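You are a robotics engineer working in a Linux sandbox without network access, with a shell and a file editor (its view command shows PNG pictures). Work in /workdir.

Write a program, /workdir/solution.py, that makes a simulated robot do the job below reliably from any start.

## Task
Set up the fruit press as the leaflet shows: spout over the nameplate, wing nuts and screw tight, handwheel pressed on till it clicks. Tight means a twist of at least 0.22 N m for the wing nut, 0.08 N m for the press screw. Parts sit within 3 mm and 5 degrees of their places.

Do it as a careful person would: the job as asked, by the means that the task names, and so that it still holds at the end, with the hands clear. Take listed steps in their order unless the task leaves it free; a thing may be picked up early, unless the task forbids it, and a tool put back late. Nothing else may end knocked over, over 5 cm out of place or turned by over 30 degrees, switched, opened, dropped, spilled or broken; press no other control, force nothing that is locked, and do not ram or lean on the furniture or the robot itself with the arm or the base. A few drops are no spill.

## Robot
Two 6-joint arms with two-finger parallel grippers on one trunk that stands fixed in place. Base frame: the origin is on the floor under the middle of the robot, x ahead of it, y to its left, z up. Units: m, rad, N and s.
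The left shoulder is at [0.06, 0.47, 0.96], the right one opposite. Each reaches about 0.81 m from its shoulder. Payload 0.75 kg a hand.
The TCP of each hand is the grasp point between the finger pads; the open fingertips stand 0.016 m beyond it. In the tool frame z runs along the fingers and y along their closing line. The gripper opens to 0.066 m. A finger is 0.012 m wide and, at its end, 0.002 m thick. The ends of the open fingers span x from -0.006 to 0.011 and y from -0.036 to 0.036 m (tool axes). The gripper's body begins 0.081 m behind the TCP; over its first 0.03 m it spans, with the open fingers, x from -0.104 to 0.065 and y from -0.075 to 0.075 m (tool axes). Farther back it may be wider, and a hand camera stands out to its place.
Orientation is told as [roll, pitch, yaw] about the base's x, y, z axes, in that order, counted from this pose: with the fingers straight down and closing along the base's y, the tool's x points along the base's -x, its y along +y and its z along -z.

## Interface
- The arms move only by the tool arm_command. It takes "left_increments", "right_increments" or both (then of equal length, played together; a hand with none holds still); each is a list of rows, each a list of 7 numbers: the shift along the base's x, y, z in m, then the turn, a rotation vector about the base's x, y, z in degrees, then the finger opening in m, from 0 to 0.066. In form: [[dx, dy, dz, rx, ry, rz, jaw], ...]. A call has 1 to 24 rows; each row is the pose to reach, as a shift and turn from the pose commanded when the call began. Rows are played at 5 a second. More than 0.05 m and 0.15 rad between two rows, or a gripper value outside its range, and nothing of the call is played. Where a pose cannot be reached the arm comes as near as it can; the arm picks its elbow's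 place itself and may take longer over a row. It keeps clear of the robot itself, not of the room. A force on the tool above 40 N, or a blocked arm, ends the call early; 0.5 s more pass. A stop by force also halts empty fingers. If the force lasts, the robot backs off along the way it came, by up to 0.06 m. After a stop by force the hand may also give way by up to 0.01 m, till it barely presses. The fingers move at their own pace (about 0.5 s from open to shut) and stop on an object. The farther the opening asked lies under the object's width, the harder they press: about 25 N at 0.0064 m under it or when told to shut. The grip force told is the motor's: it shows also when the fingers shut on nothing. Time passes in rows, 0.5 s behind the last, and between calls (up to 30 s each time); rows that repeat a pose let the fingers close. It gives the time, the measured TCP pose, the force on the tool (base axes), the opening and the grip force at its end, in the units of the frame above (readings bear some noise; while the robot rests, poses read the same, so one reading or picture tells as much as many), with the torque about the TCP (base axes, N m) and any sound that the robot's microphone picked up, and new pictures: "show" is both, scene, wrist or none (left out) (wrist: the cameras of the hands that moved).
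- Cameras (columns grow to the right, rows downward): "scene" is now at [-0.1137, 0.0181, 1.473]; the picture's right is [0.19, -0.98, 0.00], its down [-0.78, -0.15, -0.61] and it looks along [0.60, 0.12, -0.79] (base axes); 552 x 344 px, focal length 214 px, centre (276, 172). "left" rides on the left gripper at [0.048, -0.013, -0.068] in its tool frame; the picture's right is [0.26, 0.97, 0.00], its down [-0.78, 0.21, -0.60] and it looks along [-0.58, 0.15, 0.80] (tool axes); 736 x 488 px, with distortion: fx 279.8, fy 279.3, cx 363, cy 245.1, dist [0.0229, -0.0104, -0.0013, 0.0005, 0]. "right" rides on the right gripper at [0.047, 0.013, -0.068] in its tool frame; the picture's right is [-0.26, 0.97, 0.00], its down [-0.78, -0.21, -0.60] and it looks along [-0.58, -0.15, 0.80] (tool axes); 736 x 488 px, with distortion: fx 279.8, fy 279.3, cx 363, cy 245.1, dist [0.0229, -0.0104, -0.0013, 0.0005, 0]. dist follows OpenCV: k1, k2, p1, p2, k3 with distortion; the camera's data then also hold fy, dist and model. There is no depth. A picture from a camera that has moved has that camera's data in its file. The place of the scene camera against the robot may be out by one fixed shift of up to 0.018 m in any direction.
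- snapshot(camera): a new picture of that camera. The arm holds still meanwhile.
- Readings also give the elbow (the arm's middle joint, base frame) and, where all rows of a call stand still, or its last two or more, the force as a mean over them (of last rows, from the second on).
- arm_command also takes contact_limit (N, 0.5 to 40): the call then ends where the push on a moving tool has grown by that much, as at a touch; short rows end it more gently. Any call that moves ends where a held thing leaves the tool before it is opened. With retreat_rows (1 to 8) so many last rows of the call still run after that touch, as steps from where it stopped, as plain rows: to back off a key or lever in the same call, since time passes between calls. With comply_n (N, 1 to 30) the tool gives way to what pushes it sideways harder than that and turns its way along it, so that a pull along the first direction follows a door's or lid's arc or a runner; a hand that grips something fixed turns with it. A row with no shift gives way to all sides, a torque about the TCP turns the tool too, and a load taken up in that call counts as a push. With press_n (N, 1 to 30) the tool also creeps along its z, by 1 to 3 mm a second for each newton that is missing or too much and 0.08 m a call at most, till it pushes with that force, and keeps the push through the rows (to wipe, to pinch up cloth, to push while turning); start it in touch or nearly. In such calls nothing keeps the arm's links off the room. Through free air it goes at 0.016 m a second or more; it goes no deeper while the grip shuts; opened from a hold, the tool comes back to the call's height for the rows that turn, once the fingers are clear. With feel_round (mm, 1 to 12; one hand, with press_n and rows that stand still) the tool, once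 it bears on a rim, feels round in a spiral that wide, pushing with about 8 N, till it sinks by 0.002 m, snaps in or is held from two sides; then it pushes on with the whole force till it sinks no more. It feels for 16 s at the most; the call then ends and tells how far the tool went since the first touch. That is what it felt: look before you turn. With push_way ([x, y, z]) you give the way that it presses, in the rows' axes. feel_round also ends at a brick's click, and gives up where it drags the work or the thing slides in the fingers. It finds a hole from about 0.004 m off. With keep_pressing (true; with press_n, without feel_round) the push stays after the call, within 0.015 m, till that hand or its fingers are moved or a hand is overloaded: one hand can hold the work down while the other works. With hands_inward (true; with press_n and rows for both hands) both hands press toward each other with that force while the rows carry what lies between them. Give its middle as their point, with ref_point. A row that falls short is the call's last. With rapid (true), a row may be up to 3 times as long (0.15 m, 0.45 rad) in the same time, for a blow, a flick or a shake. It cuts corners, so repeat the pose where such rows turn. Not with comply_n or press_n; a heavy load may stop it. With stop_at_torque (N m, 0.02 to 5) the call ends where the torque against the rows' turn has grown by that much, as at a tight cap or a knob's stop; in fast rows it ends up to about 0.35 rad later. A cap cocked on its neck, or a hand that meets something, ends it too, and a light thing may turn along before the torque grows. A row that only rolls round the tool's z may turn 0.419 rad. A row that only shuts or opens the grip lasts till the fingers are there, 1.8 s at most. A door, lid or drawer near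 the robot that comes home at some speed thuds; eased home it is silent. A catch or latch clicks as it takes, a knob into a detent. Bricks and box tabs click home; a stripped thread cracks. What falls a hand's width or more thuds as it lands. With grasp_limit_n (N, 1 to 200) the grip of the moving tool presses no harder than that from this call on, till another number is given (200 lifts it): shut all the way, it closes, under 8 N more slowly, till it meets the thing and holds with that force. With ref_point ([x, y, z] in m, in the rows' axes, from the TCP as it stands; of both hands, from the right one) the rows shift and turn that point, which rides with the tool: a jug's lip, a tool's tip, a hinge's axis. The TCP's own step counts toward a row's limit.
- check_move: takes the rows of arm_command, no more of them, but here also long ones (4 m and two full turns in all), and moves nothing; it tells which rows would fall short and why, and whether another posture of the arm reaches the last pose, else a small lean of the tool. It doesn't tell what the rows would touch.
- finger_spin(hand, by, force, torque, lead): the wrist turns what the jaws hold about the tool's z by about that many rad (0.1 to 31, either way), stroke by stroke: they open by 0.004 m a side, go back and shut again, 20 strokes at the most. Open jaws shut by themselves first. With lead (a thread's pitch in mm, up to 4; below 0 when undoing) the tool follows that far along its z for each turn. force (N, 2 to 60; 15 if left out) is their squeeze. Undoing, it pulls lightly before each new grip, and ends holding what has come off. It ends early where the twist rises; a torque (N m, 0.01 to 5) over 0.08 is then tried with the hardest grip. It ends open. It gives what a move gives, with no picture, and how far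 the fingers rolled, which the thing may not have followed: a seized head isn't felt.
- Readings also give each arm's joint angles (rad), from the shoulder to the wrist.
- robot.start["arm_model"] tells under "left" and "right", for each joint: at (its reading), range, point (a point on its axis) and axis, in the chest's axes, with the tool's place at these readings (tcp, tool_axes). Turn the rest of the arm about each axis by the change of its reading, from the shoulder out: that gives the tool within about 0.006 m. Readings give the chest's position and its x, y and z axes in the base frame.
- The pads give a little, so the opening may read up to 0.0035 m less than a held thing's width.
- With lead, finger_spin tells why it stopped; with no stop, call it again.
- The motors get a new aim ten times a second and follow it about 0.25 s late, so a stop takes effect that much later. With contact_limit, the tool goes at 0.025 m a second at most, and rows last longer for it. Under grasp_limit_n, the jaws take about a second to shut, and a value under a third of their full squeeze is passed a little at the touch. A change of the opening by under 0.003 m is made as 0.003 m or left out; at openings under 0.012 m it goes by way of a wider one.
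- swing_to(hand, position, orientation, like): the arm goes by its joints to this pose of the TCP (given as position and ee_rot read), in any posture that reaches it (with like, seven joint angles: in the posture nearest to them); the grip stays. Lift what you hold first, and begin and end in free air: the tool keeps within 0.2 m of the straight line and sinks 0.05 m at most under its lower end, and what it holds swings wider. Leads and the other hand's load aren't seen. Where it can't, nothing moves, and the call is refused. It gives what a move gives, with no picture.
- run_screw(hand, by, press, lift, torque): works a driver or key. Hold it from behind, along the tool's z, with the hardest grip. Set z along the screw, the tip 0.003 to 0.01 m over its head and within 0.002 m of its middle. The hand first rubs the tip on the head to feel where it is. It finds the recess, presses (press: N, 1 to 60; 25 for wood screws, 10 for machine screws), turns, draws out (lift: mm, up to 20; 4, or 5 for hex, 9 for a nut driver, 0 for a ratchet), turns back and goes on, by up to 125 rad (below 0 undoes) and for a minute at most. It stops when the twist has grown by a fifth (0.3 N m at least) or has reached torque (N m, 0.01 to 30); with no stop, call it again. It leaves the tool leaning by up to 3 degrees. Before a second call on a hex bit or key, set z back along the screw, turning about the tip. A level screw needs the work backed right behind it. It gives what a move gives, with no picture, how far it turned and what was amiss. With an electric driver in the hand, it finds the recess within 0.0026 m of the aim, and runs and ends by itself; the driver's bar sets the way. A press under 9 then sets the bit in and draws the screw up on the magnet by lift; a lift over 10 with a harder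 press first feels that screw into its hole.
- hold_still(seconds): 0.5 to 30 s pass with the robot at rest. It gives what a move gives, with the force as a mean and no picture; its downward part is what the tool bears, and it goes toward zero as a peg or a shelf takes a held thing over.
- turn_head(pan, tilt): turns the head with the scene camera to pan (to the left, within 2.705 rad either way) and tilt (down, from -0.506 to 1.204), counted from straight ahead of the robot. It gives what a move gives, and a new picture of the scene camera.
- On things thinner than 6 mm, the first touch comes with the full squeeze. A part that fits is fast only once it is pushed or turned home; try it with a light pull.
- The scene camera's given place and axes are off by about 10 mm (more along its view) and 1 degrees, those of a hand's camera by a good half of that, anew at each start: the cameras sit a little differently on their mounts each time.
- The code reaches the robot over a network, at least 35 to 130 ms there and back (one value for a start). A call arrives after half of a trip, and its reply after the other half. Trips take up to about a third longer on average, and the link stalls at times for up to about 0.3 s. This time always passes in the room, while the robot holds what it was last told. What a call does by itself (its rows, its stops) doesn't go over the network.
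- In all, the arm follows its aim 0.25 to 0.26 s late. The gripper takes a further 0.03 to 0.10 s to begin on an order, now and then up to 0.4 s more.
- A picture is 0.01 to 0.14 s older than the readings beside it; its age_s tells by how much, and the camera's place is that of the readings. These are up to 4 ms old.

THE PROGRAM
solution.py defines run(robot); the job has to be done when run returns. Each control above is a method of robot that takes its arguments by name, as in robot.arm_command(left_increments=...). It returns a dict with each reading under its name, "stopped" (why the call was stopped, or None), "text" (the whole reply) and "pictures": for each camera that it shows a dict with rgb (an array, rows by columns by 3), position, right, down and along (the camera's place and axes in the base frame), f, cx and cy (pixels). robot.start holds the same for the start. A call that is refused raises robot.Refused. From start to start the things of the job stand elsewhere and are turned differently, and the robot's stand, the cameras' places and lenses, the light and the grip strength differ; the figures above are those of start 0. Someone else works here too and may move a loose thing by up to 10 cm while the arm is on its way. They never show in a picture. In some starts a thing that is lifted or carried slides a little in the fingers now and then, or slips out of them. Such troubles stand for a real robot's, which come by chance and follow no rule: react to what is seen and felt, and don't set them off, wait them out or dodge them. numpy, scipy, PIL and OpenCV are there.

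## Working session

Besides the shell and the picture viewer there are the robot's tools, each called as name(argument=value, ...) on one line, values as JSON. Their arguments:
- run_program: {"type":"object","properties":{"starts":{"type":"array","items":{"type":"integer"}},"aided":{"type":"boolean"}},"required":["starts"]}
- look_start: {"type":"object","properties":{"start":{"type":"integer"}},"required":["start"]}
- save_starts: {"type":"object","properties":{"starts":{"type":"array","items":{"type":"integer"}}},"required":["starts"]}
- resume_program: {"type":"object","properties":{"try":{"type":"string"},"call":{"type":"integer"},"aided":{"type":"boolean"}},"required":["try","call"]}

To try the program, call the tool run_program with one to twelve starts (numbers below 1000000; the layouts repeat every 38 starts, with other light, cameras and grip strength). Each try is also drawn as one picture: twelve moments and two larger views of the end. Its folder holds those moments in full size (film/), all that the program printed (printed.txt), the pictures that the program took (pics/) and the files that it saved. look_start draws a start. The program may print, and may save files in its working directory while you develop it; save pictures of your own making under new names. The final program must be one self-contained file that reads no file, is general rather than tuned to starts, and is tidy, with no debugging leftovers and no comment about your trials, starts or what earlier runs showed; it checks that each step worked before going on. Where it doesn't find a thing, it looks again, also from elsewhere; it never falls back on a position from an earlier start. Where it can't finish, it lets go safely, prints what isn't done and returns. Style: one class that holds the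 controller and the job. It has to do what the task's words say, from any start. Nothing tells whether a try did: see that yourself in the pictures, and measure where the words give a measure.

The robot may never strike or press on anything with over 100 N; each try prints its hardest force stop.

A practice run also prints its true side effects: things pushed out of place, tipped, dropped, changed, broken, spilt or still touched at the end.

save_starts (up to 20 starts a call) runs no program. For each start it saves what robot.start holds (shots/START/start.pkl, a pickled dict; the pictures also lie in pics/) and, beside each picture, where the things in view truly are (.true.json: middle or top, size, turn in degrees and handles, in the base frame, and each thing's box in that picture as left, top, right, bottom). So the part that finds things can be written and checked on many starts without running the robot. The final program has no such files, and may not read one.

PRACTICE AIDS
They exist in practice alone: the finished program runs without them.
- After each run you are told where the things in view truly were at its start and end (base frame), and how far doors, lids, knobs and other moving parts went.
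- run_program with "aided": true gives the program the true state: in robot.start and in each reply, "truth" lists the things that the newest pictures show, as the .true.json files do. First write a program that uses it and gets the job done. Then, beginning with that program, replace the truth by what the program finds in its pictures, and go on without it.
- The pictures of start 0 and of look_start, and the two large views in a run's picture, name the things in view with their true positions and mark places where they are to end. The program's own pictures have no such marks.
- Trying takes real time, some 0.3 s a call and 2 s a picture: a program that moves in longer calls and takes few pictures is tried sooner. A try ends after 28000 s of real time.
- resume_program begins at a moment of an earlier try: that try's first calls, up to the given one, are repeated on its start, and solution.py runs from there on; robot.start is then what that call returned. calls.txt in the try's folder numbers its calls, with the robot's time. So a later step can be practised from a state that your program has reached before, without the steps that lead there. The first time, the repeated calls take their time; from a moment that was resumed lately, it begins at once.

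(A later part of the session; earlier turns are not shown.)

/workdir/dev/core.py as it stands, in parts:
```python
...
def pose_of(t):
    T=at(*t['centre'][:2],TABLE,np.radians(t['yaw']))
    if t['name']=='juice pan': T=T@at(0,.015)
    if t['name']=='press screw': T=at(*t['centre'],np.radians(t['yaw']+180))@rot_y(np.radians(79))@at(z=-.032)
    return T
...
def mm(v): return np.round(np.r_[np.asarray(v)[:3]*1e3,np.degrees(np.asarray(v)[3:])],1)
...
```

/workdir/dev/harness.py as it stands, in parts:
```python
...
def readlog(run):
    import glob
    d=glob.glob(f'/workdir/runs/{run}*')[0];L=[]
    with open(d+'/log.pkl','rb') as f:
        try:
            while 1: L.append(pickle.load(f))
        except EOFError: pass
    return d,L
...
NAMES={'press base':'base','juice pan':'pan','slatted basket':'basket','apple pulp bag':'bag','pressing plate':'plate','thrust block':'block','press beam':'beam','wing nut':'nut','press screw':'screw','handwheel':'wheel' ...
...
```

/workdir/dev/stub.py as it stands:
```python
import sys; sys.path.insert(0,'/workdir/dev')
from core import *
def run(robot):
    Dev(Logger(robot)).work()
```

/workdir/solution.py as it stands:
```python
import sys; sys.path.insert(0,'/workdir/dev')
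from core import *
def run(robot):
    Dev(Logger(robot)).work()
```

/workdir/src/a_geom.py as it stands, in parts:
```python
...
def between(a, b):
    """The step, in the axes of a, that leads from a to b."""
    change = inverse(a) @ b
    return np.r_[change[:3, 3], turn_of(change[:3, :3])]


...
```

```bash
cd /workdir; cat src/g_job.py; cat dev/core.py; cat dev/sum.py
```

```text
    # ------------------------------------------------------------ the steps of the job

    def place_of(self, name, entering=False):
        """Where a part belongs on the press; on its way in, it keeps to the middle of its mate."""
        place = self.where["base"] @ at(self.studs.get(name, 0.0), 0, PARTS[name].seat)
        if name in MATES:
            mate, height, share = MATES[name]
            place[:2, 3] += max(share, 0.8 * entering) * (apply(self.where[mate], [0, 0, height]) - place[:3, 3])[:2]
        return place

    def look_round(self, hand, names):
        """Takes a picture, to see how the load is held and where these parts are; gives their fits."""
        view = self.picture(hand)
        if self.held[hand]:
            need(self.check_hold(hand, view).score > 0.4, f"the {self.held[hand].name} is not held as it should be")
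        return [self.sight(hand, view, name) for name in names]

    def guides(self, name):
        """The parts that show the way to a part's place."""
        mates = [MATES[name][0]] if name in MATES else []
        return ["base"] + [other for other in ("pan", "beam") if other in self.fitted + mates and other not in mates][-1:] + mates

    def press(self, hand, force, rows, **options):
        """Pushes straight down with a force."""
        self.call("arm_command", **{hand + "_increments": [[0.0] * 6 + [float(self.jaw[hand])]] * rows},
                  press_n=force, push_way=[0.0, 0.0, -1.0], **options)
        self.lose_aim(hand)

    def goals(self, name):
        """The poses in which a part may be put on the press; on a thread it may begin at any turn."""
        place = self.where["base"] @ at(self.studs.get(name, 0.0), 0, PARTS[name].seat + PARTS[name].proud)
        return self.alike(name, place, 0 if name in THREADS else None)

    def share_studs(self):
        """Gives each nut its stud, such that both are easy to carry."""
        def cost(studs):
            self.studs = studs
            return sum(min(self.plan_carry(name, self.goals(name)).cost, 50) for name in NUTS)

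        self.studs = min((dict(zip(NUTS, STUDS)), dict(zip(NUTS, STUDS[::-1]))), key=cost)

    def bring(self, name):
        """Fetches a part; gives the hand that holds it and the turn that it is to have in its place."""
        if name in NUTS and not self.studs:
            self.find_missing()
            self.share_studs()
        carry = self.fetch(name, self.goals(name))
        yaw, period = yaw_of(inverse(self.where["base"]) @ carry.goal), PARTS[name].period
        return carry.hand, rot_z(yaw - (wrap(yaw, period) if period and name not in THREADS else 0))

    def lower(self, hand, name, turn):
        """Lines the held part up over its place and lowers it, feeling round where it catches."""
        def goal(height):
            return raised(self.place_of(name, height > spec.proud + 0.003) @ turn @ inverse(self.held[hand].pose), height)

        spec, scores = PARTS[name], []
        self.look_round(hand, [])
        self.travel(hand, self.standoff(hand, goal(0), spec.entry + 0.03))
        for height in (0.014, 0.004):
            scores += [fit.score for fit in self.look_round(hand, self.guides(name)) if fit.count]
            need(max(scores, default=1) > 0.4, "the press is not where it was")
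            self.descend(hand, goal(spec.entry + height))
        self.settle(hand, goal(spec.entry + 0.004))
        for _ in range(3):
            self.descend(hand, goal(max(spec.proud, spec.entry - 0.012)), 0.005)
            if self.force(hand)[2] < 6 and self.descend(hand, goal(spec.proud + 0.004), 0.01) < 0.003:
                self.descend(hand, goal(-0.002), 0.005)
            self.look_round(hand, [])
            height = offset(self.place_of(name), self.tool(hand) @ self.held[hand].pose)[2]
            if height < spec.proud + 0.003:
                if name in FREE and np.hypot(*offset(self.tool(hand), goal(0))[:2]) > 0.0007:
                    self.settle(hand, goal(max(height, 0) + 0.0007), CLOSE, 5)
                return
            self.press(hand, 8, 2, feel_round=4)
            self.loosen(0.002)
            self.look_round(hand, self.guides(name))
        need(False, f"the {name} does not go into its place")

    def seated(self, hand, name, proud):
        """Looks whether a part sits in its place, at most so proud; in doubt, from other sides too."""
        seen, start = False, self.where[name]
        for turn in (None, 0.0, 0.7, -0.7):
            if turn is not None and not self.look_at(hand, start[:3, 3], 0.2, turn, 0.3):
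                continue
            view = self.picture(hand)
            fit = [self.sight(hand, view, other, 0.65) for other in self.guides(name) + [name]][-1]
            if not fit.good and not seen and turn is not None:
                self.note(name, start, STRAY)
                fit = self.sight(hand, view, name, 0.65)
            if fit.good and fit.count >= 25:
                seen, miss, tilt = True, between(self.place_of(name), self.where[name]), tilt_of(self.where[name])
                yaw = wrap(miss[5], PARTS[name].period) if name in ("pan", "beam") else 0.0
                self.log('SEATED', name, mm(miss), np.degrees(tilt))
                aside = max(np.hypot(*miss[:2]), np.hypot(*between(self.where["base"], self.where[name])[:2]) * (name in FREE))
                if aside < 0.0025 and miss[2] < proud + 0.0027 and max(tilt, abs(yaw)) < 0.075:
                    return True
        if not seen:
            self.lose(name, start[:3, 3])
        return False

    def put_on(self, name):
        """Puts a part in its place, and checks it there."""
        proud = 0.0 if name == "bag" else 1.3 * PARTS[name].proud
        if not (self.on_press(name) and self.seated(self.nearest(self.where[name][:3, 3]), name, proud)):
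            hand, turn = self.bring(name)
            self.clicked = False
            self.lower(hand, name, turn)
            self.let_go(hand)
            self.rise(hand, 0.06)
            self.loosen(0.0005)
            need(self.seated(hand, name, proud), f"the {name} does not sit in its place")
        self.fitted.append(name)

    def twist(self, hand):
        """The torque that resists a clockwise roll of the downward tool."""
        return self.reading[hand + "_ft_torque"][2]

    def upright_grip(self, hand, name, wrist):
        """The tool straight above a nut or the screw and flat on its sides, with the wrist near this angle."""
        thread = THREADS[name]
        spot = apply(self.where[name], [0, 0, thread.height])
        tips = max(spot[2], self.where["beam"][2, 3] + thread.floor)
        pose = pointing((*spot[:2], tips + 0.017), yaw_of(self.where[name]) + thread.turn)
        wrist = max(wrist, LOWEST[5] + thread.flats / 2 - 0.1)
        return pose @ rot_z(round((wrist - self.angles_for(hand, pose)[5]) / thread.flats) * thread.flats)

    def stroke(self, hand, thread, proud):
        """Rolls the wrist on to the end of its range, or till the torque is there: slowly near the seat, and by small
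        steps for a while after any resistance."""
        wary, near = 0, self.joints(hand)[5] + (proud - 0.0012) / thread.pitch * 2 * PI
        for _ in range(120):
            left, free = np.array([HIGHEST[5] - 0.35, near]) - self.joints(hand)[5]
            wary = 10 if self.twist(hand) > 0.14 else wary - 1
            if self.twist(hand) >= thread.torque or left < (-0.3 if wary > 0 else 0.05):
                return
            if wary > 0:
                self.play(hand, [self.aim[hand] @ rot_z(0.03)] * 3)
                self.log('more', self.twist(hand), self.joints(hand)[5], backward(hand, self.aim[hand])[5])
            elif not self.roll(hand, min(left, max(free, thread.creep)), 0.14 if free > 0.5 else 0.05, stop_at_torque=0.12):
                wary = 4

    def sight_turned(self, hand, name, turned):
        """Looks at a nut or the screw after a stroke, which it may have followed only in part."""
        thread, view = THREADS[name], self.picture(hand)
        self.loosen(0.0003)
        self.sight(hand, view, "beam")
        pose = self.where[name] @ at(z=-thread.pitch * turned / (2 * PI), yaw=-turned)
        poses = [pose @ rot_z(slip) for slip in np.arange(0, thread.flats, 0.09)]
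        need(self.sight_among(hand, view, name, poses, [0.001] * 3 + [0.02, 0.02, 0.12]), f"the {name} is not on its thread")
        return (inverse(self.where["beam"]) @ self.where[name])[2, 3] - PARTS[name].seat + PARTS["beam"].seat

    def tighten(self, name):
        """Turns a nut or the screw down, stroke by stroke, till it is in its seat and takes the torque."""
        hand, thread, turned = self.nearest(self.where[name][:3, 3]), THREADS[name], 0.0
        first = LOWEST[5] + 0.1 + thread.flats / 2
        self.stand_by(hand)
        self.jaw[hand] = 0.054
        self.travel(hand, self.standoff(hand, self.upright_grip(hand, name, first), 0.045))
        self.look_round(hand, ["base"])
        proud = self.sight_turned(hand, name, 0.0)
        self.settle(hand, raised(self.upright_grip(hand, name, self.joints(hand)[5]), 0.025), FAIR, 2)
        self.descend(hand, self.upright_grip(hand, name, self.joints(hand)[5]))
        for _ in range(30):
            grip = self.upright_grip(hand, name, self.joints(hand)[5])
            if not self.settle(hand, grip, LOOSE, 3):
                need(self.settle(hand, grip, 2 * LOOSE, 3), f"the hand does not come to rest at the {name}")
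            self.set_jaw(hand, 0.0)
            need(self.width(hand) > EMPTY, f"the {name} is not between the fingers")
            start = self.joints(hand)[5]
            self.stroke(hand, thread, proud)
            tight, turned = self.twist(hand) >= thread.torque, self.joints(hand)[5] - start
            self.log('STROKE', round(turned, 2), self.twist(hand), round(proud * 1e3, 1), self.force(hand), self.width(hand))
            self.roll(hand, 0.0, 0.1)
            self.set_jaw(hand, 0.054)
            if not tight:
                self.roll(hand, -((self.joints(hand)[5] - LOWEST[5] - 0.1) // thread.flats) * thread.flats, 0.4)
            proud = self.sight_turned(hand, name, turned)
            if tight:
                self.rise(hand, 0.06)
                need(self.seated(hand, name, 0.0), f"the {name} binds short of its seat")
                return
        need(False, f"the {name} does not get tight")

    def click_home(self):
        """Presses on the handwheel's hub with the shut fingertips, harder and harder, till it clicks."""
        def goal(height):
            hub = apply(self.where["wheel"], [0, 0, 0.0184 + height])
            return pointing(hub, self.bearing(hand, hub)) @ at(-0.004, 0, -0.017)

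        hand = self.nearest(self.where["wheel"][:3, 3])
        if not self.clicked:
            self.stand_by(hand)
            self.travel(hand, self.standoff(hand, goal(0), 0.04))
            need(self.look_round(hand, ["base", "beam", "wheel"])[-1].good, "the handwheel is not where it was")
            self.set_jaw(hand, 0.0)
            self.settle(hand, goal(0.008), FAIR, 4)
            self.descend(hand, goal(-0.003), 0.004)
            for force in (12, 20, 26, 30):
                if not self.clicked:
                    self.press(hand, force, 10)
            for _ in range(8):
                if not self.clicked and self.force(hand)[2] < 35:
                    self.nudge(hand, np.r_[0, 0, -0.005, 0, 0, 0], learn=1.0)
            self.rise(hand, 0.05)
            self.set_jaw(hand, OPEN)
        need(self.clicked, "the handwheel does not click")
        need(self.seated(hand, "wheel", 0.0), "the handwheel does not sit in its place")

    # ------------------------------------------------------------ the whole job

    def free_hand(self, hand):
        """After a mishap: takes the strain off a hand, and lays its load back or notes it as lost."""
        load = self.held[hand]
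        self.push(hand, offset(self.aim[hand], self.resting(hand, backward(hand, self.measured(hand)))))
        if load and self.width(hand) < EMPTY:
            spot, self.held[hand] = (self.tool(hand) @ load.pose)[:3, 3], None
            if load.source[2, 3] > TABLE + 0.025 and np.hypot(*(spot - load.source[:3, 3])[:2]) < 0.01:
                self.note(load.name, load.source, [0.002, 0.002, 0.003, 0.03, 0.03, 0.1])
            else:
                self.lose(load.name, spot)
            load = None
        if not load:
            self.set_jaw(hand, min(self.width(hand) + 0.02, OPEN))
        if self.tool(hand)[2, 3] < 1.0:
            self.rise(hand, max(0.05, PARTS[load.name].entry + 0.01) if load else 0.05)
        if load:
            self.set_down(hand, load.source)

    def find_press(self):
        """Looks whether the base has been shifted, and moves what stands on it along."""
        before = self.where["base"]
        hand, doubt = self.nearest(before[:3, 3]), [0.006, 0.006, 0.0004, 0.002, 0.002, 0.05]
        for turn in (0.0, 0.8, -0.8):
            if self.look_at(hand, apply(before, [0, 0, 0.06]), 0.33, turn, 0.4):
                view = self.picture(hand)
                if self.sight(hand, view, "base", 0.68).good or self.sight_among(hand, view, "base", [before], doubt):
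                    break
                if self.search(hand, view, "base", before[:3, 3], 0.2):
                    self.note("base", min(self.alike("base", self.where["base"]), key=lambda pose: abs(between(before, pose)[5])), doubt)
                    self.sight(hand, view, "base")
                    break
        for name in [name for name in self.fitted if name in self.where]:
            self.note(name, self.where["base"] @ inverse(before) @ self.where[name], [0.001] * 3 + [0.01, 0.01, 0.03])

    def attempt(self, title, action, tries):
        """Tries a step, clearing up after each mishap; tells whether it worked."""
        for count in range(tries):
            try:
                if count:
                    self.clear_up()
                action()
                self.mark(title.split()[-1] + title[0])
                return True
            except (RuntimeError, self.robot.Refused, np.linalg.LinAlgError) as trouble:
                print(f"{title}: {trouble}")
                self.log('TROUBLE', title, trouble)
        return False

    def clear_up(self):
        for hand in HANDS:
            if self.held[hand] or np.linalg.norm(offset(self.measured(hand), PARKED[hand])[:3]) > 0.08:
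                self.mishaps[hand].append(self.tool(hand))
                self.free_hand(hand)
        if "base" in self.where:
            self.find_press()

    def withdraw(self):
        """Ends with empty hands, clear of everything."""
        for hand in HANDS:
            if self.held[hand]:
                self.free_hand(hand)
            self.park(hand)

    def steps(self):
        yield "find the parts", self.survey
        yield "draw the base within reach", self.tow
        yield "find the nameplate", self.face_base
        for name in ORDER:
            yield f"put on the {name}", functools.partial(self.put_on, name)
            if name in THREADS:
                yield f"tighten the {name}", functools.partial(self.tighten, name)
        yield "press the handwheel home", self.click_home

    def work(self, skip=0):
        steps = list(self.steps())[skip:]
        while steps and self.attempt(*steps[0], 6):
            steps.pop(0)
        self.attempt("withdraw", self.withdraw, 3)
        print("Not done: " + "; ".join(title for title, _ in steps) if steps else "The fruit press is set up.")


def run(robot):
    FruitPress(robot).work()
import sys,os;sys.path.insert(0,'/workdir/dev')
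from harness import *
import glob
exec(compile(''.join(open(f).read() for f in sorted(glob.glob('/workdir/src/*.py'))),'/workdir/dev/all.py','exec'))
open('/workdir/dev/all.py','w').write(''.join(open(f).read() for f in sorted(glob.glob('/workdir/src/*.py'))))
def pose_of(t):
    T=at(*t['centre'][:2],TABLE,np.radians(t['yaw']))
    if t['name']=='juice pan': T=T@at(0,.015)
    if t['name']=='press screw': T=at(*t['centre'],np.radians(t['yaw']+180))@rot_y(np.radians(79))@at(z=-.032)
    return T
def truth_poses(s):
    from lays import lay
    out={}
    for t in lay(s%38):
        if t['name'] not in NAMES: continue
        n=NAMES[t['name']];n=n if n!='nut' else 'nut2' if 'nut1' in out else 'nut1';T=at(*t['centre'][:2],TABLE,np.radians(t['yaw']))
        if n=='pan': T=T@at(0,.015)
        if n=='screw': T=at(*t['centre'],np.radians(t['yaw']+180))@rot_y(np.radians(79))@at(z=-.032)
        out[n]=T
    return out
def mm(v): return np.round(np.r_[np.asarray(v)[:3]*1e3,np.degrees(np.asarray(v)[3:])],1)
class Dev(FruitPress):
    "keeps overlays of the fits, and checkpoints"
    base_n=0;verbose=True
    def log(s,*a):
        with open('dev.txt','a') as f: print(s.robot.n+s.base_n,*a,file=f)
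    def picture(s,hand):
        v=super().picture(hand);v.n=s.robot.n;v.hand=hand;return v
    def keep(s,hand,view,name,fit):
        px=visible_edges(view,PARTS[name].shape,fit.pose,s.screens(hand,name))[2]
        with open('fits.pkl','ab') as f: pickle.dump((getattr(view,'n',0),hand,name,fit.score,px),f)
    def sight(s,hand,view,name,*a,**k):
        before=offset(s.tool(hand),s.where[name]);f=super().sight(hand,view,name,*a,**k);s.keep(hand,view,name,f)
        f.count and s.log('sight',hand,name,round(f.score,2),f.count,round(f.surprise,1),f.good,mm(offset(s.tool(hand),s.where[name])-before)[:3]);return f
    def check_hold(s,hand,view):
        b=s.held[hand].pose;f=super().check_hold(hand,view);s.keep(hand,view,s.held[hand].name,f)
        s.log('hold',s.held[hand].name,round(f.score,2),f.count,mm(between(b,s.held[hand].pose)),'w',s.width(hand));return f
    def settle(s,hand,goal,*a,**k):
        n=s.robot.n;b=mm(offset(goal,s.tool(hand)));r=super().settle(hand,goal,*a,**k);s.log('settle',r,s.robot.n-n,b,'->',mm(offset(goal,s.tool(hand))));return r
    def descend(s,hand,goal,*a,**k):
        n=s.robot.n;r=super().descend(hand,goal,*a,**k);s.log('descend',s.robot.n-n,mm(offset(goal,s.tool(hand))),s.force(hand));return r
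    def call(s,name,**k):
        r=super().call(name,**k)
        if r.get('stopped') or r.get('heard') or 'out of reach' in r['text']: s.log('STOP',[l[:110] for l in r['text'].split('\n') if not l.startswith(('left_','right_','clock','chest','head','right j','left j'))])
        return r
    def plan_carry(s,name,*a,**k):
        t=time.time();c=super().plan_carry(name,*a,**k)
        if c.cost<np.inf: s.log('PLAN',name,c.hand,'last' if c.last else c.goal[:2,3].round(2),round(c.cost,2),'lean',np.degrees(c.way.lean).round(),'drawback',c.way.drawback,round(time.time()-t,1),'s')
        return c
    def true_note(s,name):
        T=s.reading.get('truth') or [];b=[t for t in T if t['name']=='press base']
        if not b: return ''
        B=pose_of(b[0]);return [(mm(between(B,pose_of({**t,'name':t['name'].replace('press screw','')})))[[0,1,5]].tolist(),t['centre'][2],t['tilt']) for t in T if NAMES.get(t['name'])==name.rstrip('12') and t['centre'][2]>.775]
    def mark(s,tag):
        n=s.robot.n+s.base_n;s.log('MARK',tag,s.reading['clock'],s.true_note(tag[:-1]));pickle.dump({k:v for k,v in s.__dict__.items() if k!='robot'},open(f'state_{tag}.pkl','wb'))
        open(f'state_{tag}.n','w').write(str(n))
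def resume(robot,run,tag,cls=Dev):
    d=glob.glob(f'/workdir/runs/{run}*')[0];s=cls.__new__(cls);s.__dict__.update(pickle.load(open(f'{d}/state_{tag}.pkl','rb')));s.robot=Logger(robot);s.base_n=int(open(f'{d}/state_{tag}.n').read());return s
def fits(run):
    d=glob.glob(f'/workdir/runs/{run}*')[0];out=[]
    with open(d+'/fits.pkl','rb') as f:
        try:
            while 1: out.append(pickle.load(f))
        except EOFError: pass
    return d,out
def show(run,ns,cols=3,scale=.75,box=None,centre=None):
    d,F=fits(run);ims=[]
    for n in ns:
        for f in glob.glob(f'{d}/im{n:04d}_*.png'):
            fs=[x for x in F if x[0]==n];px=np.vstack([x[4] for x in fs]+[np.zeros((0,2))])
            ims.append(overlay(cv2.imread(f)[:,:,::-1],px,scale,box,f'{n} '+' '.join(f'{x[2]}{x[3]:.2f}' for x in fs),centre))
    mosaic(ims,cols=cols)

def hull_of(P):
    c=np.vstack([apply(p,PARTS[n].footprint)[:,:2] for n,p in P.items()]);return np.maximum(c.min(0)-.03,[PLATFORM[0]+.01,-9]),np.minimum(c.max(0)+.03,[c[:,0].min()+.40,9])
def replay(run,tag,cls=None,until=10**9):
    "offline: a program state at a mark, fed with the logged replies"
    os.chdir('/tmp');r=Replay(run,until);d=r.d;cls=cls or Quiet;s=cls.__new__(cls);s.__dict__.update(pickle.load(open(f'{d}/state_{tag}.pkl','rb')));s.base_n=0;s.robot=r;r.n=int(open(f'{d}/state_{tag}.n').read());return s
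class Quiet(Dev):
    def log(s,*a): s.verbose and print(s.robot.n,*a)
    def keep(s,*a): pass
    def mark(s,*a): pass
import sys,glob,re
for d in sorted(glob.glob(f'/workdir/runs/{sys.argv[1]}_*'),key=lambda d:int(d.split('start')[1])):
    S=int(d.split('start')[1]);L=open(d+'/dev.txt').read().split('\n');out=[]
    for l in L:
        if ' TROUBLE ' in l: out.append(l.replace(' TROUBLE ',':').replace('put on the ','').strip())
        if 'heard' in l and 'snap' not in l: out.append(l.split()[0]+':'+re.search(r"heard: [^']*",l).group(0))
    M=[l.split() for l in L if ' MARK ' in l]
    print(S,f'(L{S%38})',M[-1][0] if M else '',M[-2][2] if len(M)>1 else '','|',' ; '.join(out))
```

```bash
cd /workdir; cp dev/stub.py solution.py; rm -rf data/src040; cp -r src data/src040
```

```text
(no output)
```

run_program(starts=[228,233,239,243], aided=true)

```text
start 228: the program ran to its end; ended at 1444 s after 920 calls; force stops 0; side effects: none; picture: runs/040_start228/film.png
truly, at the start (base frame, m): press base middle [0.58, 0.089, 0.833], turned -100.0 degrees; juice pan middle [0.633, 0.355, 0.752], turned 106.0 degrees; slatted basket middle [0.67, -0.123, 0.775], turned -87.0 degrees; apple pulp bag middle [0.675, -0.282, 0.77], turned 57.0 degrees; pressing plate middle [0.631, 0.525, 0.763], turned 24.0 degrees; thrust block middle [0.44, 0.34, 0.753], turned 38.0 degrees; press beam middle [0.412, 0.063, 0.752], turned -98.0 degrees; wing nut middle [0.43, 0.501, 0.75], turned -102.0 degrees; wing nut middle [0.482, -0.371, 0.75], turned -67.0 degrees; press screw middle [0.555, -0.255, 0.751], turned 173.0 degrees; handwheel middle [0.436, -0.142, 0.75], turned 169.0 degrees
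truly, at the end (base frame, m): press base middle [0.406, 0.058, 0.833], turned -110.0 degrees; juice pan middle [0.393, 0.064, 0.782], turned -109.0 degrees; slatted basket middle [0.408, 0.06, 0.809], turned -93.0 degrees; pressing plate middle [0.408, 0.059, 0.839], turned -26.0 degrees; thrust block middle [0.408, 0.058, 0.865], turned -11.0 degrees; press beam middle [0.406, 0.059, 0.902], turned -110.0 degrees; wing nut middle [0.44, 0.153, 0.916], turned 118.0 degrees; wing nut middle [0.373, -0.036, 0.916], turned -110.0 degrees; press screw middle [0.406, 0.059, 0.913], turned -177.0 degrees; handwheel middle [0.406, 0.059, 0.944], turned 147.0 degrees
tighten the nut2: the nut2 is not on its thread
The fruit press is set up.

start 233: the program ran to its end; ended at 1559 s after 993 calls; force stops 0; side effects: none; picture: runs/040_start233/film.png
truly, at the start (base frame, m): press base middle [0.505, 0.006, 0.833], turned -81.0 degrees; juice pan middle [0.503, 0.265, 0.752], turned -171.0 degrees; slatted basket middle [0.551, -0.459, 0.775], turned 118.0 degrees; apple pulp bag middle [0.245, -0.339, 0.77], turned -127.0 degrees; pressing plate middle [0.438, 0.467, 0.763], turned 75.0 degrees; thrust block middle [0.313, 0.291, 0.753], turned -109.0 degrees; press beam middle [0.298, 0.126, 0.752], turned 65.0 degrees; wing nut middle [0.361, -0.104, 0.75], turned 7.0 degrees; wing nut middle [0.343, -0.043, 0.75], turned -23.0 degrees; press screw middle [0.328, -0.476, 0.751], turned -132.0 degrees; handwheel middle [0.276, -0.169, 0.75], turned 168.0 degrees; screw holder middle [0.396, -0.325, 0.765], turned -90.0 degrees
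truly, at the end (base frame, m): press base middle [0.41, -0.053, 0.833], turned -93.0 degrees; juice pan middle [0.395, -0.052, 0.782], turned -93.0 degrees; slatted basket middle [0.411, -0.054, 0.809], turned 176.0 degrees; apple pulp bag middle [0.412, -0.052, 0.804], turned -129.0 degrees; pressing plate middle [0.413, -0.055, 0.839], turned -139.0 degrees; thrust block middle [0.413, -0.056, 0.865], turned 68.0 degrees; press beam middle [0.411, -0.053, 0.902], turned 87.0 degrees; wing nut middle [0.414, 0.047, 0.916], turned 135.0 degrees; wing nut middle [0.405, -0.153, 0.916], turned 31.0 degrees; handwheel middle [0.411, -0.053, 0.944], turned 164.0 degrees; screw holder middle [0.396, -0.325, 0.765], turned -90.0 degrees
put on the beam: the arm was stopped on its way
The fruit press is set up.

start 239: the program ran to its end; ended at 543 s after 291 calls; force stops 0; side effects: none; picture: runs/040_start239/film.png
truly, at the start (base frame, m): press base middle [0.434, -0.075, 0.833], turned 13.0 degrees; juice pan middle [0.502, 0.197, 0.752], turned 176.0 degrees; slatted basket middle [0.479, -0.321, 0.775], turned 6.0 degrees; apple pulp bag middle [0.518, -0.438, 0.77], turned 4.0 degrees; pressing plate middle [0.34, 0.486, 0.763], turned -127.0 degrees; thrust block middle [0.278, 0.171, 0.753], turned -168.0 degrees; press beam middle [0.234, -0.064, 0.752], turned 100.0 degrees; wing nut middle [0.265, 0.11, 0.75], turned 178.0 degrees; wing nut middle [0.273, -0.216, 0.75], turned -158.0 degrees; press screw middle [0.254, -0.39, 0.751], turned 57.0 degrees; handwheel middle [0.272, -0.291, 0.75], turned 101.0 degrees; screw holder middle [0.346, -0.275, 0.765], turned -90.0 degrees; fruit press leaflet middle [0.7, -0.011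, 0.873], turned -88.0 degrees
truly, at the end (base frame, m): press base middle [0.434, -0.075, 0.833], turned 13.0 degrees; juice pan middle [0.502, 0.197, 0.752], turned 176.0 degrees; slatted basket middle [0.479, -0.321, 0.775], turned 6.0 degrees; apple pulp bag middle [0.518, -0.438, 0.77], turned 4.0 degrees; pressing plate middle [0.34, 0.486, 0.763], turned -127.0 degrees; thrust block middle [0.278, 0.171, 0.753], turned -168.0 degrees; press beam middle [0.234, -0.064, 0.752], turned 100.0 degrees; wing nut middle [0.265, 0.11, 0.75], turned 178.0 degrees; wing nut middle [0.273, -0.216, 0.75], turned -158.0 degrees; press screw middle [0.254, -0.39, 0.751], turned 57.0 degrees; handwheel middle [0.272, -0.291, 0.75], turned 101.0 degrees; screw holder middle [0.346, -0.275, 0.765], turned -90.0 degrees
find the parts: not found: screw
find the parts: not found: screw
find the parts: not found: screw
find the parts: not found: screw
find the parts: not found: screw
find the parts: not found: screw
Not done: find the parts; draw the base within reach; find the nameplate; put on the pan; put on the basket; put on the bag; put on the plate; put on the block; put on the beam; put on the nut1; tighten the nut1; put on the nut2; tighten the nut2; put on the screw; tighten the screw; put on the wheel; press the handwheel home

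start 243: the program ran to its end; ended at 1471 s after 930 calls; force stops 0; side effects: none; picture: runs/040_start243/film.png
truly, at the start (base frame, m): press base middle [0.58, -0.104, 0.833], turned -90.0 degrees; juice pan middle [0.633, 0.193, 0.752], turned -89.0 degrees; slatted basket middle [0.611, -0.341, 0.775], turned -142.0 degrees; apple pulp bag middle [0.608, -0.535, 0.77], turned 101.0 degrees; pressing plate middle [0.513, 0.378, 0.763], turned 8.0 degrees; thrust block middle [0.473, 0.091, 0.753], turned -21.0 degrees; press beam middle [0.407, -0.162, 0.752], turned -87.0 degrees; wing nut middle [0.439, -0.001, 0.75], turned 35.0 degrees; wing nut middle [0.45, -0.608, 0.75], turned -117.0 degrees; press screw middle [0.414, -0.367, 0.751], turned -74.0 degrees; handwheel middle [0.462, -0.484, 0.75], turned -50.0 degrees; screw holder middle [0.496, -0.375, 0.765], turned -90.0 degrees
truly, at the end (base frame, m): press base middle [0.395, -0.051, 0.833], turned -86.0 degrees; juice pan middle [0.38, -0.052, 0.782], turned -86.0 degrees; slatted basket middle [0.395, -0.05, 0.809], turned -90.0 degrees; apple pulp bag middle [0.396, -0.051, 0.804], turned 136.0 degrees; pressing plate middle [0.395, -0.051, 0.839], turned 176.0 degrees; thrust block middle [0.395, -0.051, 0.865], turned -24.0 degrees; press beam middle [0.396, -0.051, 0.902], turned -86.0 degrees; wing nut middle [0.403, -0.151, 0.916], turned 36.0 degrees; wing nut middle [0.388, 0.049, 0.916], turned -130.0 degrees; press screw middle [0.396, -0.051, 0.913], turned -99.0 degrees; handwheel middle [0.396, -0.051, 0.944], turned -4.0 degrees; screw holder middle [0.496, -0.375, 0.765], turned -90.0 degrees
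The fruit press is set up.
```

```bash
cd /workdir; python3 dev/sum.py 040; grep -h "MARK\|SEATED" runs/040_start233/dev.txt | cut -c1-170; grep "search.*screw" runs/040_start239/dev.txt | head -50
```

```text
228 (L0) 920 homep | 641:tighten the nut2 the nut2 is not on its thread
233 (L5) 993 homep | 400:beam the arm was stopped on its way
239 (L11) 291  | 72:find the parts not found: screw ; 118:find the parts not found: screw ; 164:find the parts not found: screw ; 210:find the parts not found: screw ; 250:find the parts not found: screw ; 290:find the parts not found: screw
243 (L15) 930 homep | 
27 MARK partsf 48.1 []
147 MARK reachd 245.3 []
161 MARK nameplatef 279.3 []
215 SEATED pan [-0.5 -0.2  0.8 -0.2  0.2 -0.3] 0.32439458682394506
215 MARK panp 351.1 [([-0.0, 1.0, -1.0], 0.782, 0)]
254 SEATED basket [  0.8  -0.1   2.    0.3  -0.2 149.8] 0.35370990126808255
254 MARK basketp 403.0 [([0.9, 1.1, -92.0], 0.809, 0)]
299 SEATED bag [ -0.9   0.6  -1.1  -1.3   1.5 120.1] 1.6430609185290577
299 MARK bagp 456.4 [([-1.1, 1.9, -37.0], 0.804, 0)]
346 SEATED plate [  -0.6    0.1   -0.3    0.     0.2 -120.2] 0.27609589936880485
346 MARK platep 519.0 [([-0.1, 1.0, -46.0], 0.839, 0)]
384 SEATED block [  -0.5   -0.5   -1.4   -0.1    0.5 -119.8] 0.4968702926669982
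384 MARK blockp 572.8 [([-1.0, -0.1, 162.0], 0.865, 0)]
465 SEATED beam [ -0.5   0.8  -1.7   0.    0.7 179.9] 0.3717133382306139
465 MARK beamp 676.9 [([-0.1, 1.0, 180.0], 0.902, 0)]
495 SEATED nut1 [  0.7   0.2   6.3  -1.1  -1.1 135.3] 1.1829996264686924
495 MARK nut1p 713.8 [([100.2, -0.8, 135.0], 0.923, 0)]
622 SEATED nut1 [  0.3  -0.4  -0.5   0.5  -1.  -56.9] 1.0335140715898155
622 MARK nut1t 945.6 [([100.2, -0.8, 123.0], 0.916, 0)]
660 SEATED nut2 [ -0.4   0.9   8.2  -0.4   0.3 -60.2] 0.5878696409609789
660 MARK nut2p 993.8 [([-100.1, -0.2, -60.0], 0.923, 0), ([100.2, -0.8, 123.0], 0.916, 0)]
798 SEATED nut2 [-0.5  0.  -0.2 -0.7  0.5 47.7] 0.7723470757609582
798 MARK nut2t 1242.1 [([-100.1, -1.2, -132.0], 0.916, 0), ([100.1, 0.2, 124.0], 0.916, 0)]
834 SEATED screw [   1.2    1.4    9.5    0.1   -0.6 -135.1] 0.36037231679157916
834 MARK screwp 1288.8 [([-0.1, 1.0, 45.0], 0.923, 0)]
942 SEATED screw [   0.    -0.5   -1.1   -0.1   -0.7 -135.5] 0.5141308444033001
942 MARK screwt 1489.5 [([-0.1, 1.0, 45.0], 0.913, 0)]
976 SEATED wheel [ -0.3   0.4  -0.3  -0.   -0.3 150.1] 0.23906026247476594
976 MARK wheelp 1530.7 [([-0.1, 1.0, -103.0], 0.945, 0)]
992 SEATED wheel [ -0.3   0.4  -0.3  -0.1   0.1 150. ] 0.07335715664854824
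992 MARK homep 1553.7 []
993 MARK withdraww 1558.8 []
4 search left screw 0.37 [0.568 0.015 0.745] False
6 search left screw 0.35 [0.624 0.139 0.745] False
8 search left screw 0.82 [0.503 0.101 0.745] False
10 search left screw 0.72 [0.586 0.21  0.745] False
12 search left screw 0.13 [0.686 0.529 0.745] False
14 search left screw 0.49 [0.755 0.371 0.744] False
17 search right screw 0.15 [0.644 0.081 0.745] False
19 search right screw 0.32 [ 0.693 -0.084  0.745] False
21 search right screw 0.17 [ 0.425 -0.319  0.745] False
23 search right screw 0.4 [ 0.279 -0.363  0.745] False
25 search right screw 0.42 [ 0.326 -0.25   0.745] False
27 search right screw 0.19 [ 0.511 -0.361  0.745] False
30 search left screw 0.0  0.0
32 search left screw 0.15 [0.618 0.048 0.745] False
34 search left screw 0.03 [0.826 0.036 0.745] False
36 search left screw 0.18 [0.773 0.536 0.745] False
38 search left screw 0.19 [0.67  0.207 0.745] False
40 search left screw 0.01 [0.735 0.011 0.745] False
42 search left screw 0.52 [0.567 0.023 0.745] False
44 search left screw 0.35 [0.63  0.151 0.745] False
46 search left screw 0.53 [0.512 0.115 0.745] False
48 search left screw 0.7 [0.593 0.23  0.745] False
50 search left screw 0.35 [0.544 0.722 0.745] False
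52 search left screw 0.36 [0.546 0.713 0.745] False
55 search right screw 0.14 [0.643 0.08  0.745] False
57 search right screw 0.24 [ 0.637 -0.205  0.745] False
59 search right screw 0.23 [ 0.43  -0.337  0.745] False
61 search right screw 0.27 [ 0.279 -0.364  0.745] False
63 search right screw 0.49 [ 0.326 -0.251  0.745] False
65 search right screw 0.37 [ 0.572 -0.325  0.745] False
68 search left screw 0.54 [0.522 0.105 0.745] False
70 search left screw 0.16 [0.666 0.202 0.745] False
72 search left screw 0.01 [ 0.734 -0.001  0.745] False
82 search left screw 0.47 [0.569 0.021 0.745] False
84 search left screw 0.35 [0.63  0.151 0.745] False
86 search left screw 0.75 [0.506 0.112 0.745] False
88 search left screw 0.71 [0.525 0.272 0.745] False
90 search left screw 0.3 [0.585 0.215 0.745] False
92 search left screw 0.4 [0.695 0.52  0.745] False
95 search right screw 0.17 [0.645 0.085 0.745] False
97 search right screw 0.1 [ 0.668 -0.002  0.745] False
99 search right screw 0.0 [ 0.408 -0.329  0.745] False
101 search right screw 0.18 [ 0.279 -0.364  0.745] False
103 search right screw 0.22 [ 0.404 -0.296  0.745] False
105 search right screw 0.25 [ 0.458 -0.321  0.745] False
108 search left screw 0.0  0.0
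110 search left screw 0.57 [0.55  0.126 0.745] False
112 search left screw 0.0  0.0
114 search left screw 0.27 [0.595 0.18  0.745] False
116 search left screw 0.17 [0.707 0.555 0.745] False
```

```bash
cd /workdir; cat dev/harness.py; cat > dev/trace.py <<'EOF'
"prints how parts stand relative to the base whenever that changes"
from core import *
run=sys.argv[1];names=sys.argv[2].split(',');lo=int(sys.argv[3]) if len(sys.argv)>3 else 0
L=readlog(run);last={};B=None
for n,e in enumerate(L):
    r=e[-1] if isinstance(e[-1],dict) else None
    if not r or n<lo: continue
    T=r.get('truth') or []
    b=[t for t in T if t['name']=='press base']
    if not b: continue
    B=pose_of(b[0])
    for t in T:
        k=NAMES.get(t['name'])
        if k in names:
            v=np.r_[mm(between(B,pose_of({**t,'name':t['name'].replace('press screw','')})))[[0,1,5]],t['centre'][2]*1e3,t['tilt']] if k!='base' else np.r_[np.array(t['centre'])*1e3,t['yaw'],t['tilt']]
            if k not in last or np.abs(v-last[k]).max()>1.5: print(n,k,v);last[k]=v
EOF
cd dev; python3 trace.py 040_start233 base,plate,block 340 | head -60
```

```text
import pickle,cv2,numpy as np,time,traceback
np.set_printoptions(precision=4,suppress=True,linewidth=170)
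class Logger:
    "robot proxy: logs all calls for offline replay"
    def __init__(s,robot):
        s._r=robot;s.Refused=robot.Refused;s.start=robot.start;s.log=[];s.truth={};s._f=open('log.pkl','wb');s.n=-1;s._note('start',{},robot.start)
    def _note(s,name,kw,r):
        s.n+=1;r=dict(r);pics=r.get('pictures') or {}
        for c,p in pics.items(): cv2.imwrite(f'im{s.n:04d}_{c}.png',p['rgb'][:,:,::-1])
        r['pictures']={c:{k:v for k,v in p.items() if k!='rgb'} for c,p in pics.items()}
        pickle.dump((name,kw,r),s._f);s._f.flush()
    def __getattr__(s,name):
        def f(**kw):
            r=getattr(s._r,name)(**kw);s._note(name,kw,r);return r
        return f
def readlog(run):
    import glob
    d=glob.glob(f'/workdir/runs/{run}*')[0];L=[]
    with open(d+'/log.pkl','rb') as f:
        try:
            while 1: L.append(pickle.load(f))
        except EOFError: pass
    return d,L
def withpics(d,L,n):
    r=dict(L[n][2]);r['pictures']={c:{**p,'rgb':cv2.imread(f'{d}/im{n:04d}_{c}.png')[:,:,::-1].copy()} for c,p in r['pictures'].items()};return r
class End(BaseException): pass
class Replay:
    class Refused(Exception): pass
    def __init__(s,run,until=10**9): s.d,s.L=readlog(run);s.n=0;s.until=until;s.start=withpics(s.d,s.L,0)
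    def __getattr__(s,name):
        def f(**kw):
            s.n+=1
            if s.n>=len(s.L) or s.n>s.until: raise End()
            if s.L[s.n][0]!=name: print('DIVERGED at',s.n,name,s.L[s.n][0]);raise End()
            return withpics(s.d,s.L,s.n)
        return f
NAMES={'press base':'base','juice pan':'pan','slatted basket':'basket','apple pulp bag':'bag','pressing plate':'plate','thrust block':'block','press beam':'beam','wing nut':'nut','press screw':'screw','handwheel':'wheel','screw holder':'holder'}
def mosaic(ims,out='/workdir/dev/v.png',cols=3):
    H=max(i.shape[0] for i in ims);W=max(i.shape[1] for i in ims)
    ims=[cv2.copyMakeBorder(i,0,H-i.shape[0],0,W-i.shape[1],cv2.BORDER_CONSTANT) for i in ims]
    while len(ims)%cols: ims.append(ims[0]*0)
    cv2.imwrite(out,np.vstack([np.hstack(ims[i:i+cols]) for i in range(0,len(ims),cols)]))
def overlay(rgb,pixels,scale=2,box=None,label='',centre=None):
    im=cv2.resize(rgb[:,:,::-1],None,fx=scale,fy=scale,interpolation=cv2.INTER_CUBIC)
    for u in pixels: cv2.circle(im,tuple(((u+.5)*scale*8-4).astype(int)),7,(0,255,0),-1,cv2.LINE_AA,3)
    if box:
        c=np.array(centre)*scale if centre is not None else (pixels.min(0)+pixels.max(0))/2*scale if len(pixels) else np.array([300,200])
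        im=cv2.getRectSubPix(im,box,tuple(map(float,c)))
    im=cv2.rotate(im,cv2.ROTATE_180);cv2.putText(im,str(label),(3,14),0,.5,(0,255,255),1);return im
```

```bash
cd /workdir/dev; sed -i 's/^L=readlog(run);/L=readlog(run)[1];/' trace.py; python3 trace.py 040_start233 base,plate,block 340 | head -60;  sed -n '/^384 MARK/,/^465 MARK/p' ../runs/040_start233/dev.txt | cut -c1-150 | head -70
```

```text
340 base [409. -54. 833. -93.   0.]
340 plate [ -1.1   0.9 -46.  839.    0. ]
340 block [-339.5 -113.9  -16.   753.     0. ]
357 block [-340.4 -116.   -17.   784.     1. ]
359 block [-132.2  -37.  -159.   982.    13. ]
360 block [  0.9   2.  162.  911.    1. ]
362 block [ -1.9  -1.1 162.  895.    1. ]
363 block [  0.   0. 162. 894.   1.]
364 block [  0.   0. 162. 891.   1.]
366 block [  0.   0. 162. 884.   1.]
367 block [ -1.   -0.1 162.  881.    1. ]
368 block [ -1.1   0.9 162.  877.    1. ]
369 block [ -1.   -0.1 162.  871.    1. ]
370 block [ -1.1   0.9 162.  866.    0. ]
757 plate [  1.8   3.1 -46.  839.    0. ]
757 block [  1.8   3.1 161.  865.    0. ]
384 MARK blockp 572.8 [([-1.0, -0.1, 162.0], 0.865, 0)]
384 PLAN beam right last 1.27 lean 24.0 drawback 0.0 0.7 s
389 sight right beam 0.86 138 1.8 True [1.2 1.  1.2]
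391 sight right beam 0.8 140 1.7 True [0.3 0.7 0.7]
392 settle True 1 [-1.1 -0.3  7.3  0.2  0.1 -0.2] -> [-0.6  0.6  2.3  0.4 -0.  -0.2]
396 descend 4 [-0.2  0.6  0.4  0.1 -0.   0.1] [0.5 1.4 1.7]
396 settle True 0 [-0.2  0.6  0.4  0.1 -0.   0.1] -> [-0.2  0.6  0.4  0.1 -0.   0.1]
399 hold beam 0.85 139 [ 0.9 -0.  -0.4  0.1 -1.1 -0.1] w 0.0318
400 STOP ['stops so far: 1', 'stopped in row 4 (right hand): the arm was blocked; the commanded pose is now the measured one']
400 TROUBLE put on the beam the arm was stopped on its way
404 hold beam 0.84 140 [ 1.4  0.   0.9  0.6 -9.2  0. ] w 0.0318
406 hold beam 0.86 140 [-0.2  0.1  0.1  0.2  0.  -0. ] w 0.0318
409 descend 3 [-0.3  0.5  0.4  0.2 -0.  -0. ] [-4.  -9.2 -2.5]
417 descend 8 [ 0.9  1.6 12.2  0.3 -0.1 -0.2] [ 0.5  2.7 11.9]
421 sight right beam 0.91 138 0.6 True [-0.5 -2.  -0.2]
423 sight right base 0.77 327 0.6 True [-0.1 -0.1 -0.7]
423 PLAN beam right last 1.28 lean 24.0 drawback 0.0 0.7 s
425 sight right beam 0.83 136 0.5 True [-0.1  0.4  0.3]
427 sight right beam 0.83 138 0.9 True [-0.1  0.3  0.4]
428 settle True 1 [-0.4  1.1  9.1  0.2 -0.   0.3] -> [-0.8 -0.5 -1.1 -0.3  0.3  0. ]
431 descend 3 [ 0.2 -1.4 -0.  -0.1 -0.1  0.2] [-2.5 -6.   2.6]
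431 settle True 0 [ 0.2 -1.4 -0.  -0.1 -0.1  0.2] -> [ 0.2 -1.4 -0.  -0.1 -0.1  0.2]
434 hold beam 0.84 142 [ 2.  -0.  -0.4  0.2 -1.2 -0.1] w 0.0318
436 hold beam 0.83 142 [ 0.2  0.  -0.1  0.1 -0.  -0. ] w 0.0318
438 descend 2 [-0.7  0.3  0.7 -0.   0.2  0.3] [-3.6 -4.4 -4.4]
439 hold beam 0.84 139 [-1.4 -0.   0.  -0.  -0.1  0. ] w 0.0318
441 descend 2 [-1.2 -0.3  0.6 -0.   0.5 -0.2] [-2.6 -1.2 -3.1]
446 settle True 5 [-1.2 -0.3  0.6 -0.   0.5 -0.2] -> [ 0.3 -0.5 -0.6 -0.1  0.1 -0. ]
450 descend 4 [-0.3  0.8  0.5  0.  -0.1  0.3] [ 1.3  1.1 -1. ]
454 descend 4 [-0.3 -0.1 -0.6 -0.1 -0.  -0.1] [-1.1 -0.3 -2.2]
460 descend 6 [ 0.3  0.5  1.2  0.1 -0.2  0. ] [ 0.  -1.4  6.2]
461 hold beam 0.81 122 [0.6 0.2 0.1 0.9 0.  0. ] w 0.0318
465 sight right base 0.85 60 0.9 True [-0.5 -0.5  0.8]
465 sight right beam 0.86 123 0.7 True [ 0.6 -0.9 -1. ]
465 SEATED beam [ -0.5   0.8  -1.7   0.    0.7 179.9] 0.3717133382306139
465 MARK beamp 676.9 [([-0.1, 1.0, 180.0], 0.902, 0)]
```

```bash
cd /workdir/dev; awk '$1>=735 && $1<=765' ../runs/040_start233/dev.txt | cut -c1-150; python3 - <<'EOF'
from core import *
d,L=readlog('040_start233')
for n in range(748,762):
    r=L[n][2];T={t['name']:t for t in r.get('truth',[])}
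    print(n,L[n][0],r.get('clock'),[(k.split()[-1],np.round(T[k]['centre'],4).tolist(),T[k]['yaw']) for k in ('press base','slatted basket','apple pulp bag','pressing plate','thrust block') if k in T], r.get('left_force'),r.get('right_force'))
EOF
```

```text
737 sight left beam 0.78 97 1.4 True [-0.3  0.5  0.1]
737 sight left nut2 0.86 81 0.3 True [-0.2  0.1 -0. ]
738 settle True 1 [ 0.7 -1.1  4.   0.6  0.5  0.2] -> [-0.2 -0.5  0.1  0.4  0.2  0.2]
741 STROKE 3.14 0.08 3.5 [-2.1  3.2 -1.3] 0.0166
745 sight left beam 0.84 95 0.7 True [-0.1  0.2 -0.1]
745 sight left nut2 0.84 81 0.8 True [ 0.1 -0.1 -0. ]
746 settle True 1 [ 0.6 -0.5  3.   0.6  0.2 -0.1] -> [-0.7 -0.5  0.4  0.5  0.4  0.3]
748 STOP ['stops so far: 1', 'stopped in row 21 (left hand): the torque grew by the amount asked; the commanded pose is now the measured one']
749 more 0.02 1.922 1.933986032143533
750 more 0.06 1.948 1.9639860321435327
751 more 0.02 1.979 1.9939860321435328
752 STROKE 3.15 -0.01 2.9 [-1.6  1.9 -0.3] 0.0166
756 sight left beam 0.89 47 0.5 True [ 0.3 -0.2  0. ]
756 sight left nut2 0.81 79 0.6 True [-0.5 -0.2 -0. ]
759 settle False 3 [-12.2  -6.9  -4.3   0.7   1.2  -3. ] -> [-1.6  0.4 -2.6  0.3  0.2  0.1]
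759 settle True 0 [-1.6  0.4 -2.6  0.3  0.2  0.1] -> [-1.6  0.4 -2.6  0.3  0.2  0.1]
762 STROKE 3.15 0.1 2.2 [ 5.5 -7.3 -0.3] 0.0166
748 arm_command 1174.1 [('base', [0.409, -0.054, 0.833], -93.0), ('basket', [0.41, -0.054, 0.809], 176.0), ('bag', [0.411, -0.053, 0.804], -129.0), ('plate', [0.41, -0.053, 0.839], -138.0), ('block', [0.41, -0.052, 0.865], 70.0)] [-0.9, 2.3, 0.3] [-0.1, -0.1, -0.3]
749 arm_command 1175.4 [('base', [0.409, -0.054, 0.833], -93.0), ('basket', [0.41, -0.054, 0.809], 176.0), ('bag', [0.411, -0.053, 0.804], -129.0), ('plate', [0.41, -0.053, 0.839], -138.0), ('block', [0.41, -0.052, 0.865], 70.0)] [2.4, -2.9, 1.4] [0.1, 0.3, 0.1]
750 arm_command 1176.6 [('base', [0.409, -0.054, 0.833], -93.0), ('basket', [0.41, -0.054, 0.809], 176.0), ('bag', [0.411, -0.053, 0.804], -129.0), ('plate', [0.41, -0.053, 0.839], -138.0), ('block', [0.41, -0.052, 0.865], 70.0)] [3.0, -4.0, 3.3] [0.8, -1.1, -0.7]
751 arm_command 1177.9 [('base', [0.409, -0.054, 0.833], -93.0), ('basket', [0.41, -0.054, 0.809], 176.0), ('bag', [0.411, -0.053, 0.804], -129.0), ('plate', [0.41, -0.053, 0.839], -138.0), ('block', [0.41, -0.052, 0.865], 70.0)] [2.8, -3.4, 2.8] [0.4, -0.1, -0.4]
752 arm_command 1179.7 [('base', [0.409, -0.054, 0.833], -93.0), ('basket', [0.41, -0.054, 0.809], 176.0), ('bag', [0.411, -0.053, 0.804], -129.0), ('plate', [0.41, -0.053, 0.839], -138.0), ('block', [0.41, -0.052, 0.865], 70.0)] [-1.6, 1.9, -0.3] [0.6, -0.4, -0.2]
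753 arm_command 1181.0 [('base', [0.409, -0.054, 0.833], -93.0), ('basket', [0.41, -0.054, 0.809], 176.0), ('bag', [0.411, -0.053, 0.804], -129.0), ('plate', [0.41, -0.053, 0.839], -138.0), ('block', [0.41, -0.052, 0.865], 70.0)] [-2.8, 4.2, 0.3] [0.3, 0.1, 0.6]
754 arm_command 1182.4 [('base', [0.409, -0.054, 0.833], -93.0), ('basket', [0.41, -0.054, 0.809], 176.0), ('bag', [0.411, -0.053, 0.804], -129.0), ('plate', [0.41, -0.053, 0.839], -138.0), ('block', [0.41, -0.052, 0.865], 70.0)] [-3.7, 4.0, -1.2] [-0.1, 0.3, -0.5]
755 arm_command 1185.0 [('base', [0.409, -0.054, 0.833], -93.0), ('basket', [0.41, -0.054, 0.809], 176.0), ('bag', [0.411, -0.053, 0.804], -129.0), ('plate', [0.41, -0.053, 0.839], -138.0), ('block', [0.41, -0.052, 0.865], 70.0)] [-4.0, -0.5, 1.1] [-0.3, -0.1, 0.7]
756 snapshot None [('base', [0.409, -0.054, 0.833], -93.0), ('basket', [0.41, -0.054, 0.809], 176.0), ('bag', [0.411, -0.053, 0.804], -129.0), ('plate', [0.41, -0.053, 0.839], -138.0), ('block', [0.41, -0.052, 0.865], 70.0)] None None
757 arm_command 1187.1 [('base', [0.41, -0.054, 0.833], -93.0), ('basket', [0.411, -0.055, 0.809], 176.0), ('bag', [0.412, -0.053, 0.804], -129.0), ('plate', [0.413, -0.056, 0.839], -139.0), ('block', [0.413, -0.056, 0.865], 68.0)] [1.4, -1.4, -1.5] [1.1, 0.2, 0.0]
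758 arm_command 1188.2 [('base', [0.41, -0.054, 0.833], -93.0), ('basket', [0.411, -0.055, 0.809], 176.0), ('bag', [0.412, -0.053, 0.804], -129.0), ('plate', [0.413, -0.056, 0.839], -139.0), ('block', [0.413, -0.056, 0.865], 68.0)] [3.9, -4.7, 0.2] [0.0, 0.4, -0.1]
759 arm_command 1189.2 [('base', [0.41, -0.054, 0.833], -93.0), ('basket', [0.411, -0.055, 0.809], 176.0), ('bag', [0.412, -0.053, 0.804], -129.0), ('plate', [0.413, -0.056, 0.839], -139.0), ('block', [0.413, -0.056, 0.865], 68.0)] [1.8, -2.6, -1.0] [-0.3, 0.1, 0.8]
760 arm_command 1190.7 [('base', [0.41, -0.054, 0.833], -93.0), ('basket', [0.411, -0.055, 0.809], 176.0), ('bag', [0.412, -0.053, 0.804], -129.0), ('plate', [0.413, -0.056, 0.839], -139.0), ('block', [0.413, -0.056, 0.865], 68.0)] [-2.9, 3.0, -4.2] [0.3, 0.7, -0.7]
761 arm_command 1196.1 [('base', [0.41, -0.053, 0.833], -93.0), ('basket', [0.411, -0.054, 0.809], 176.0), ('bag', [0.412, -0.052, 0.804], -129.0), ('plate', [0.413, -0.055, 0.839], -138.0), ('block', [0.413, -0.056, 0.865], 68.0)] [6.1, -6.7, 0.2] [0.7, -0.6, 0.6]
```

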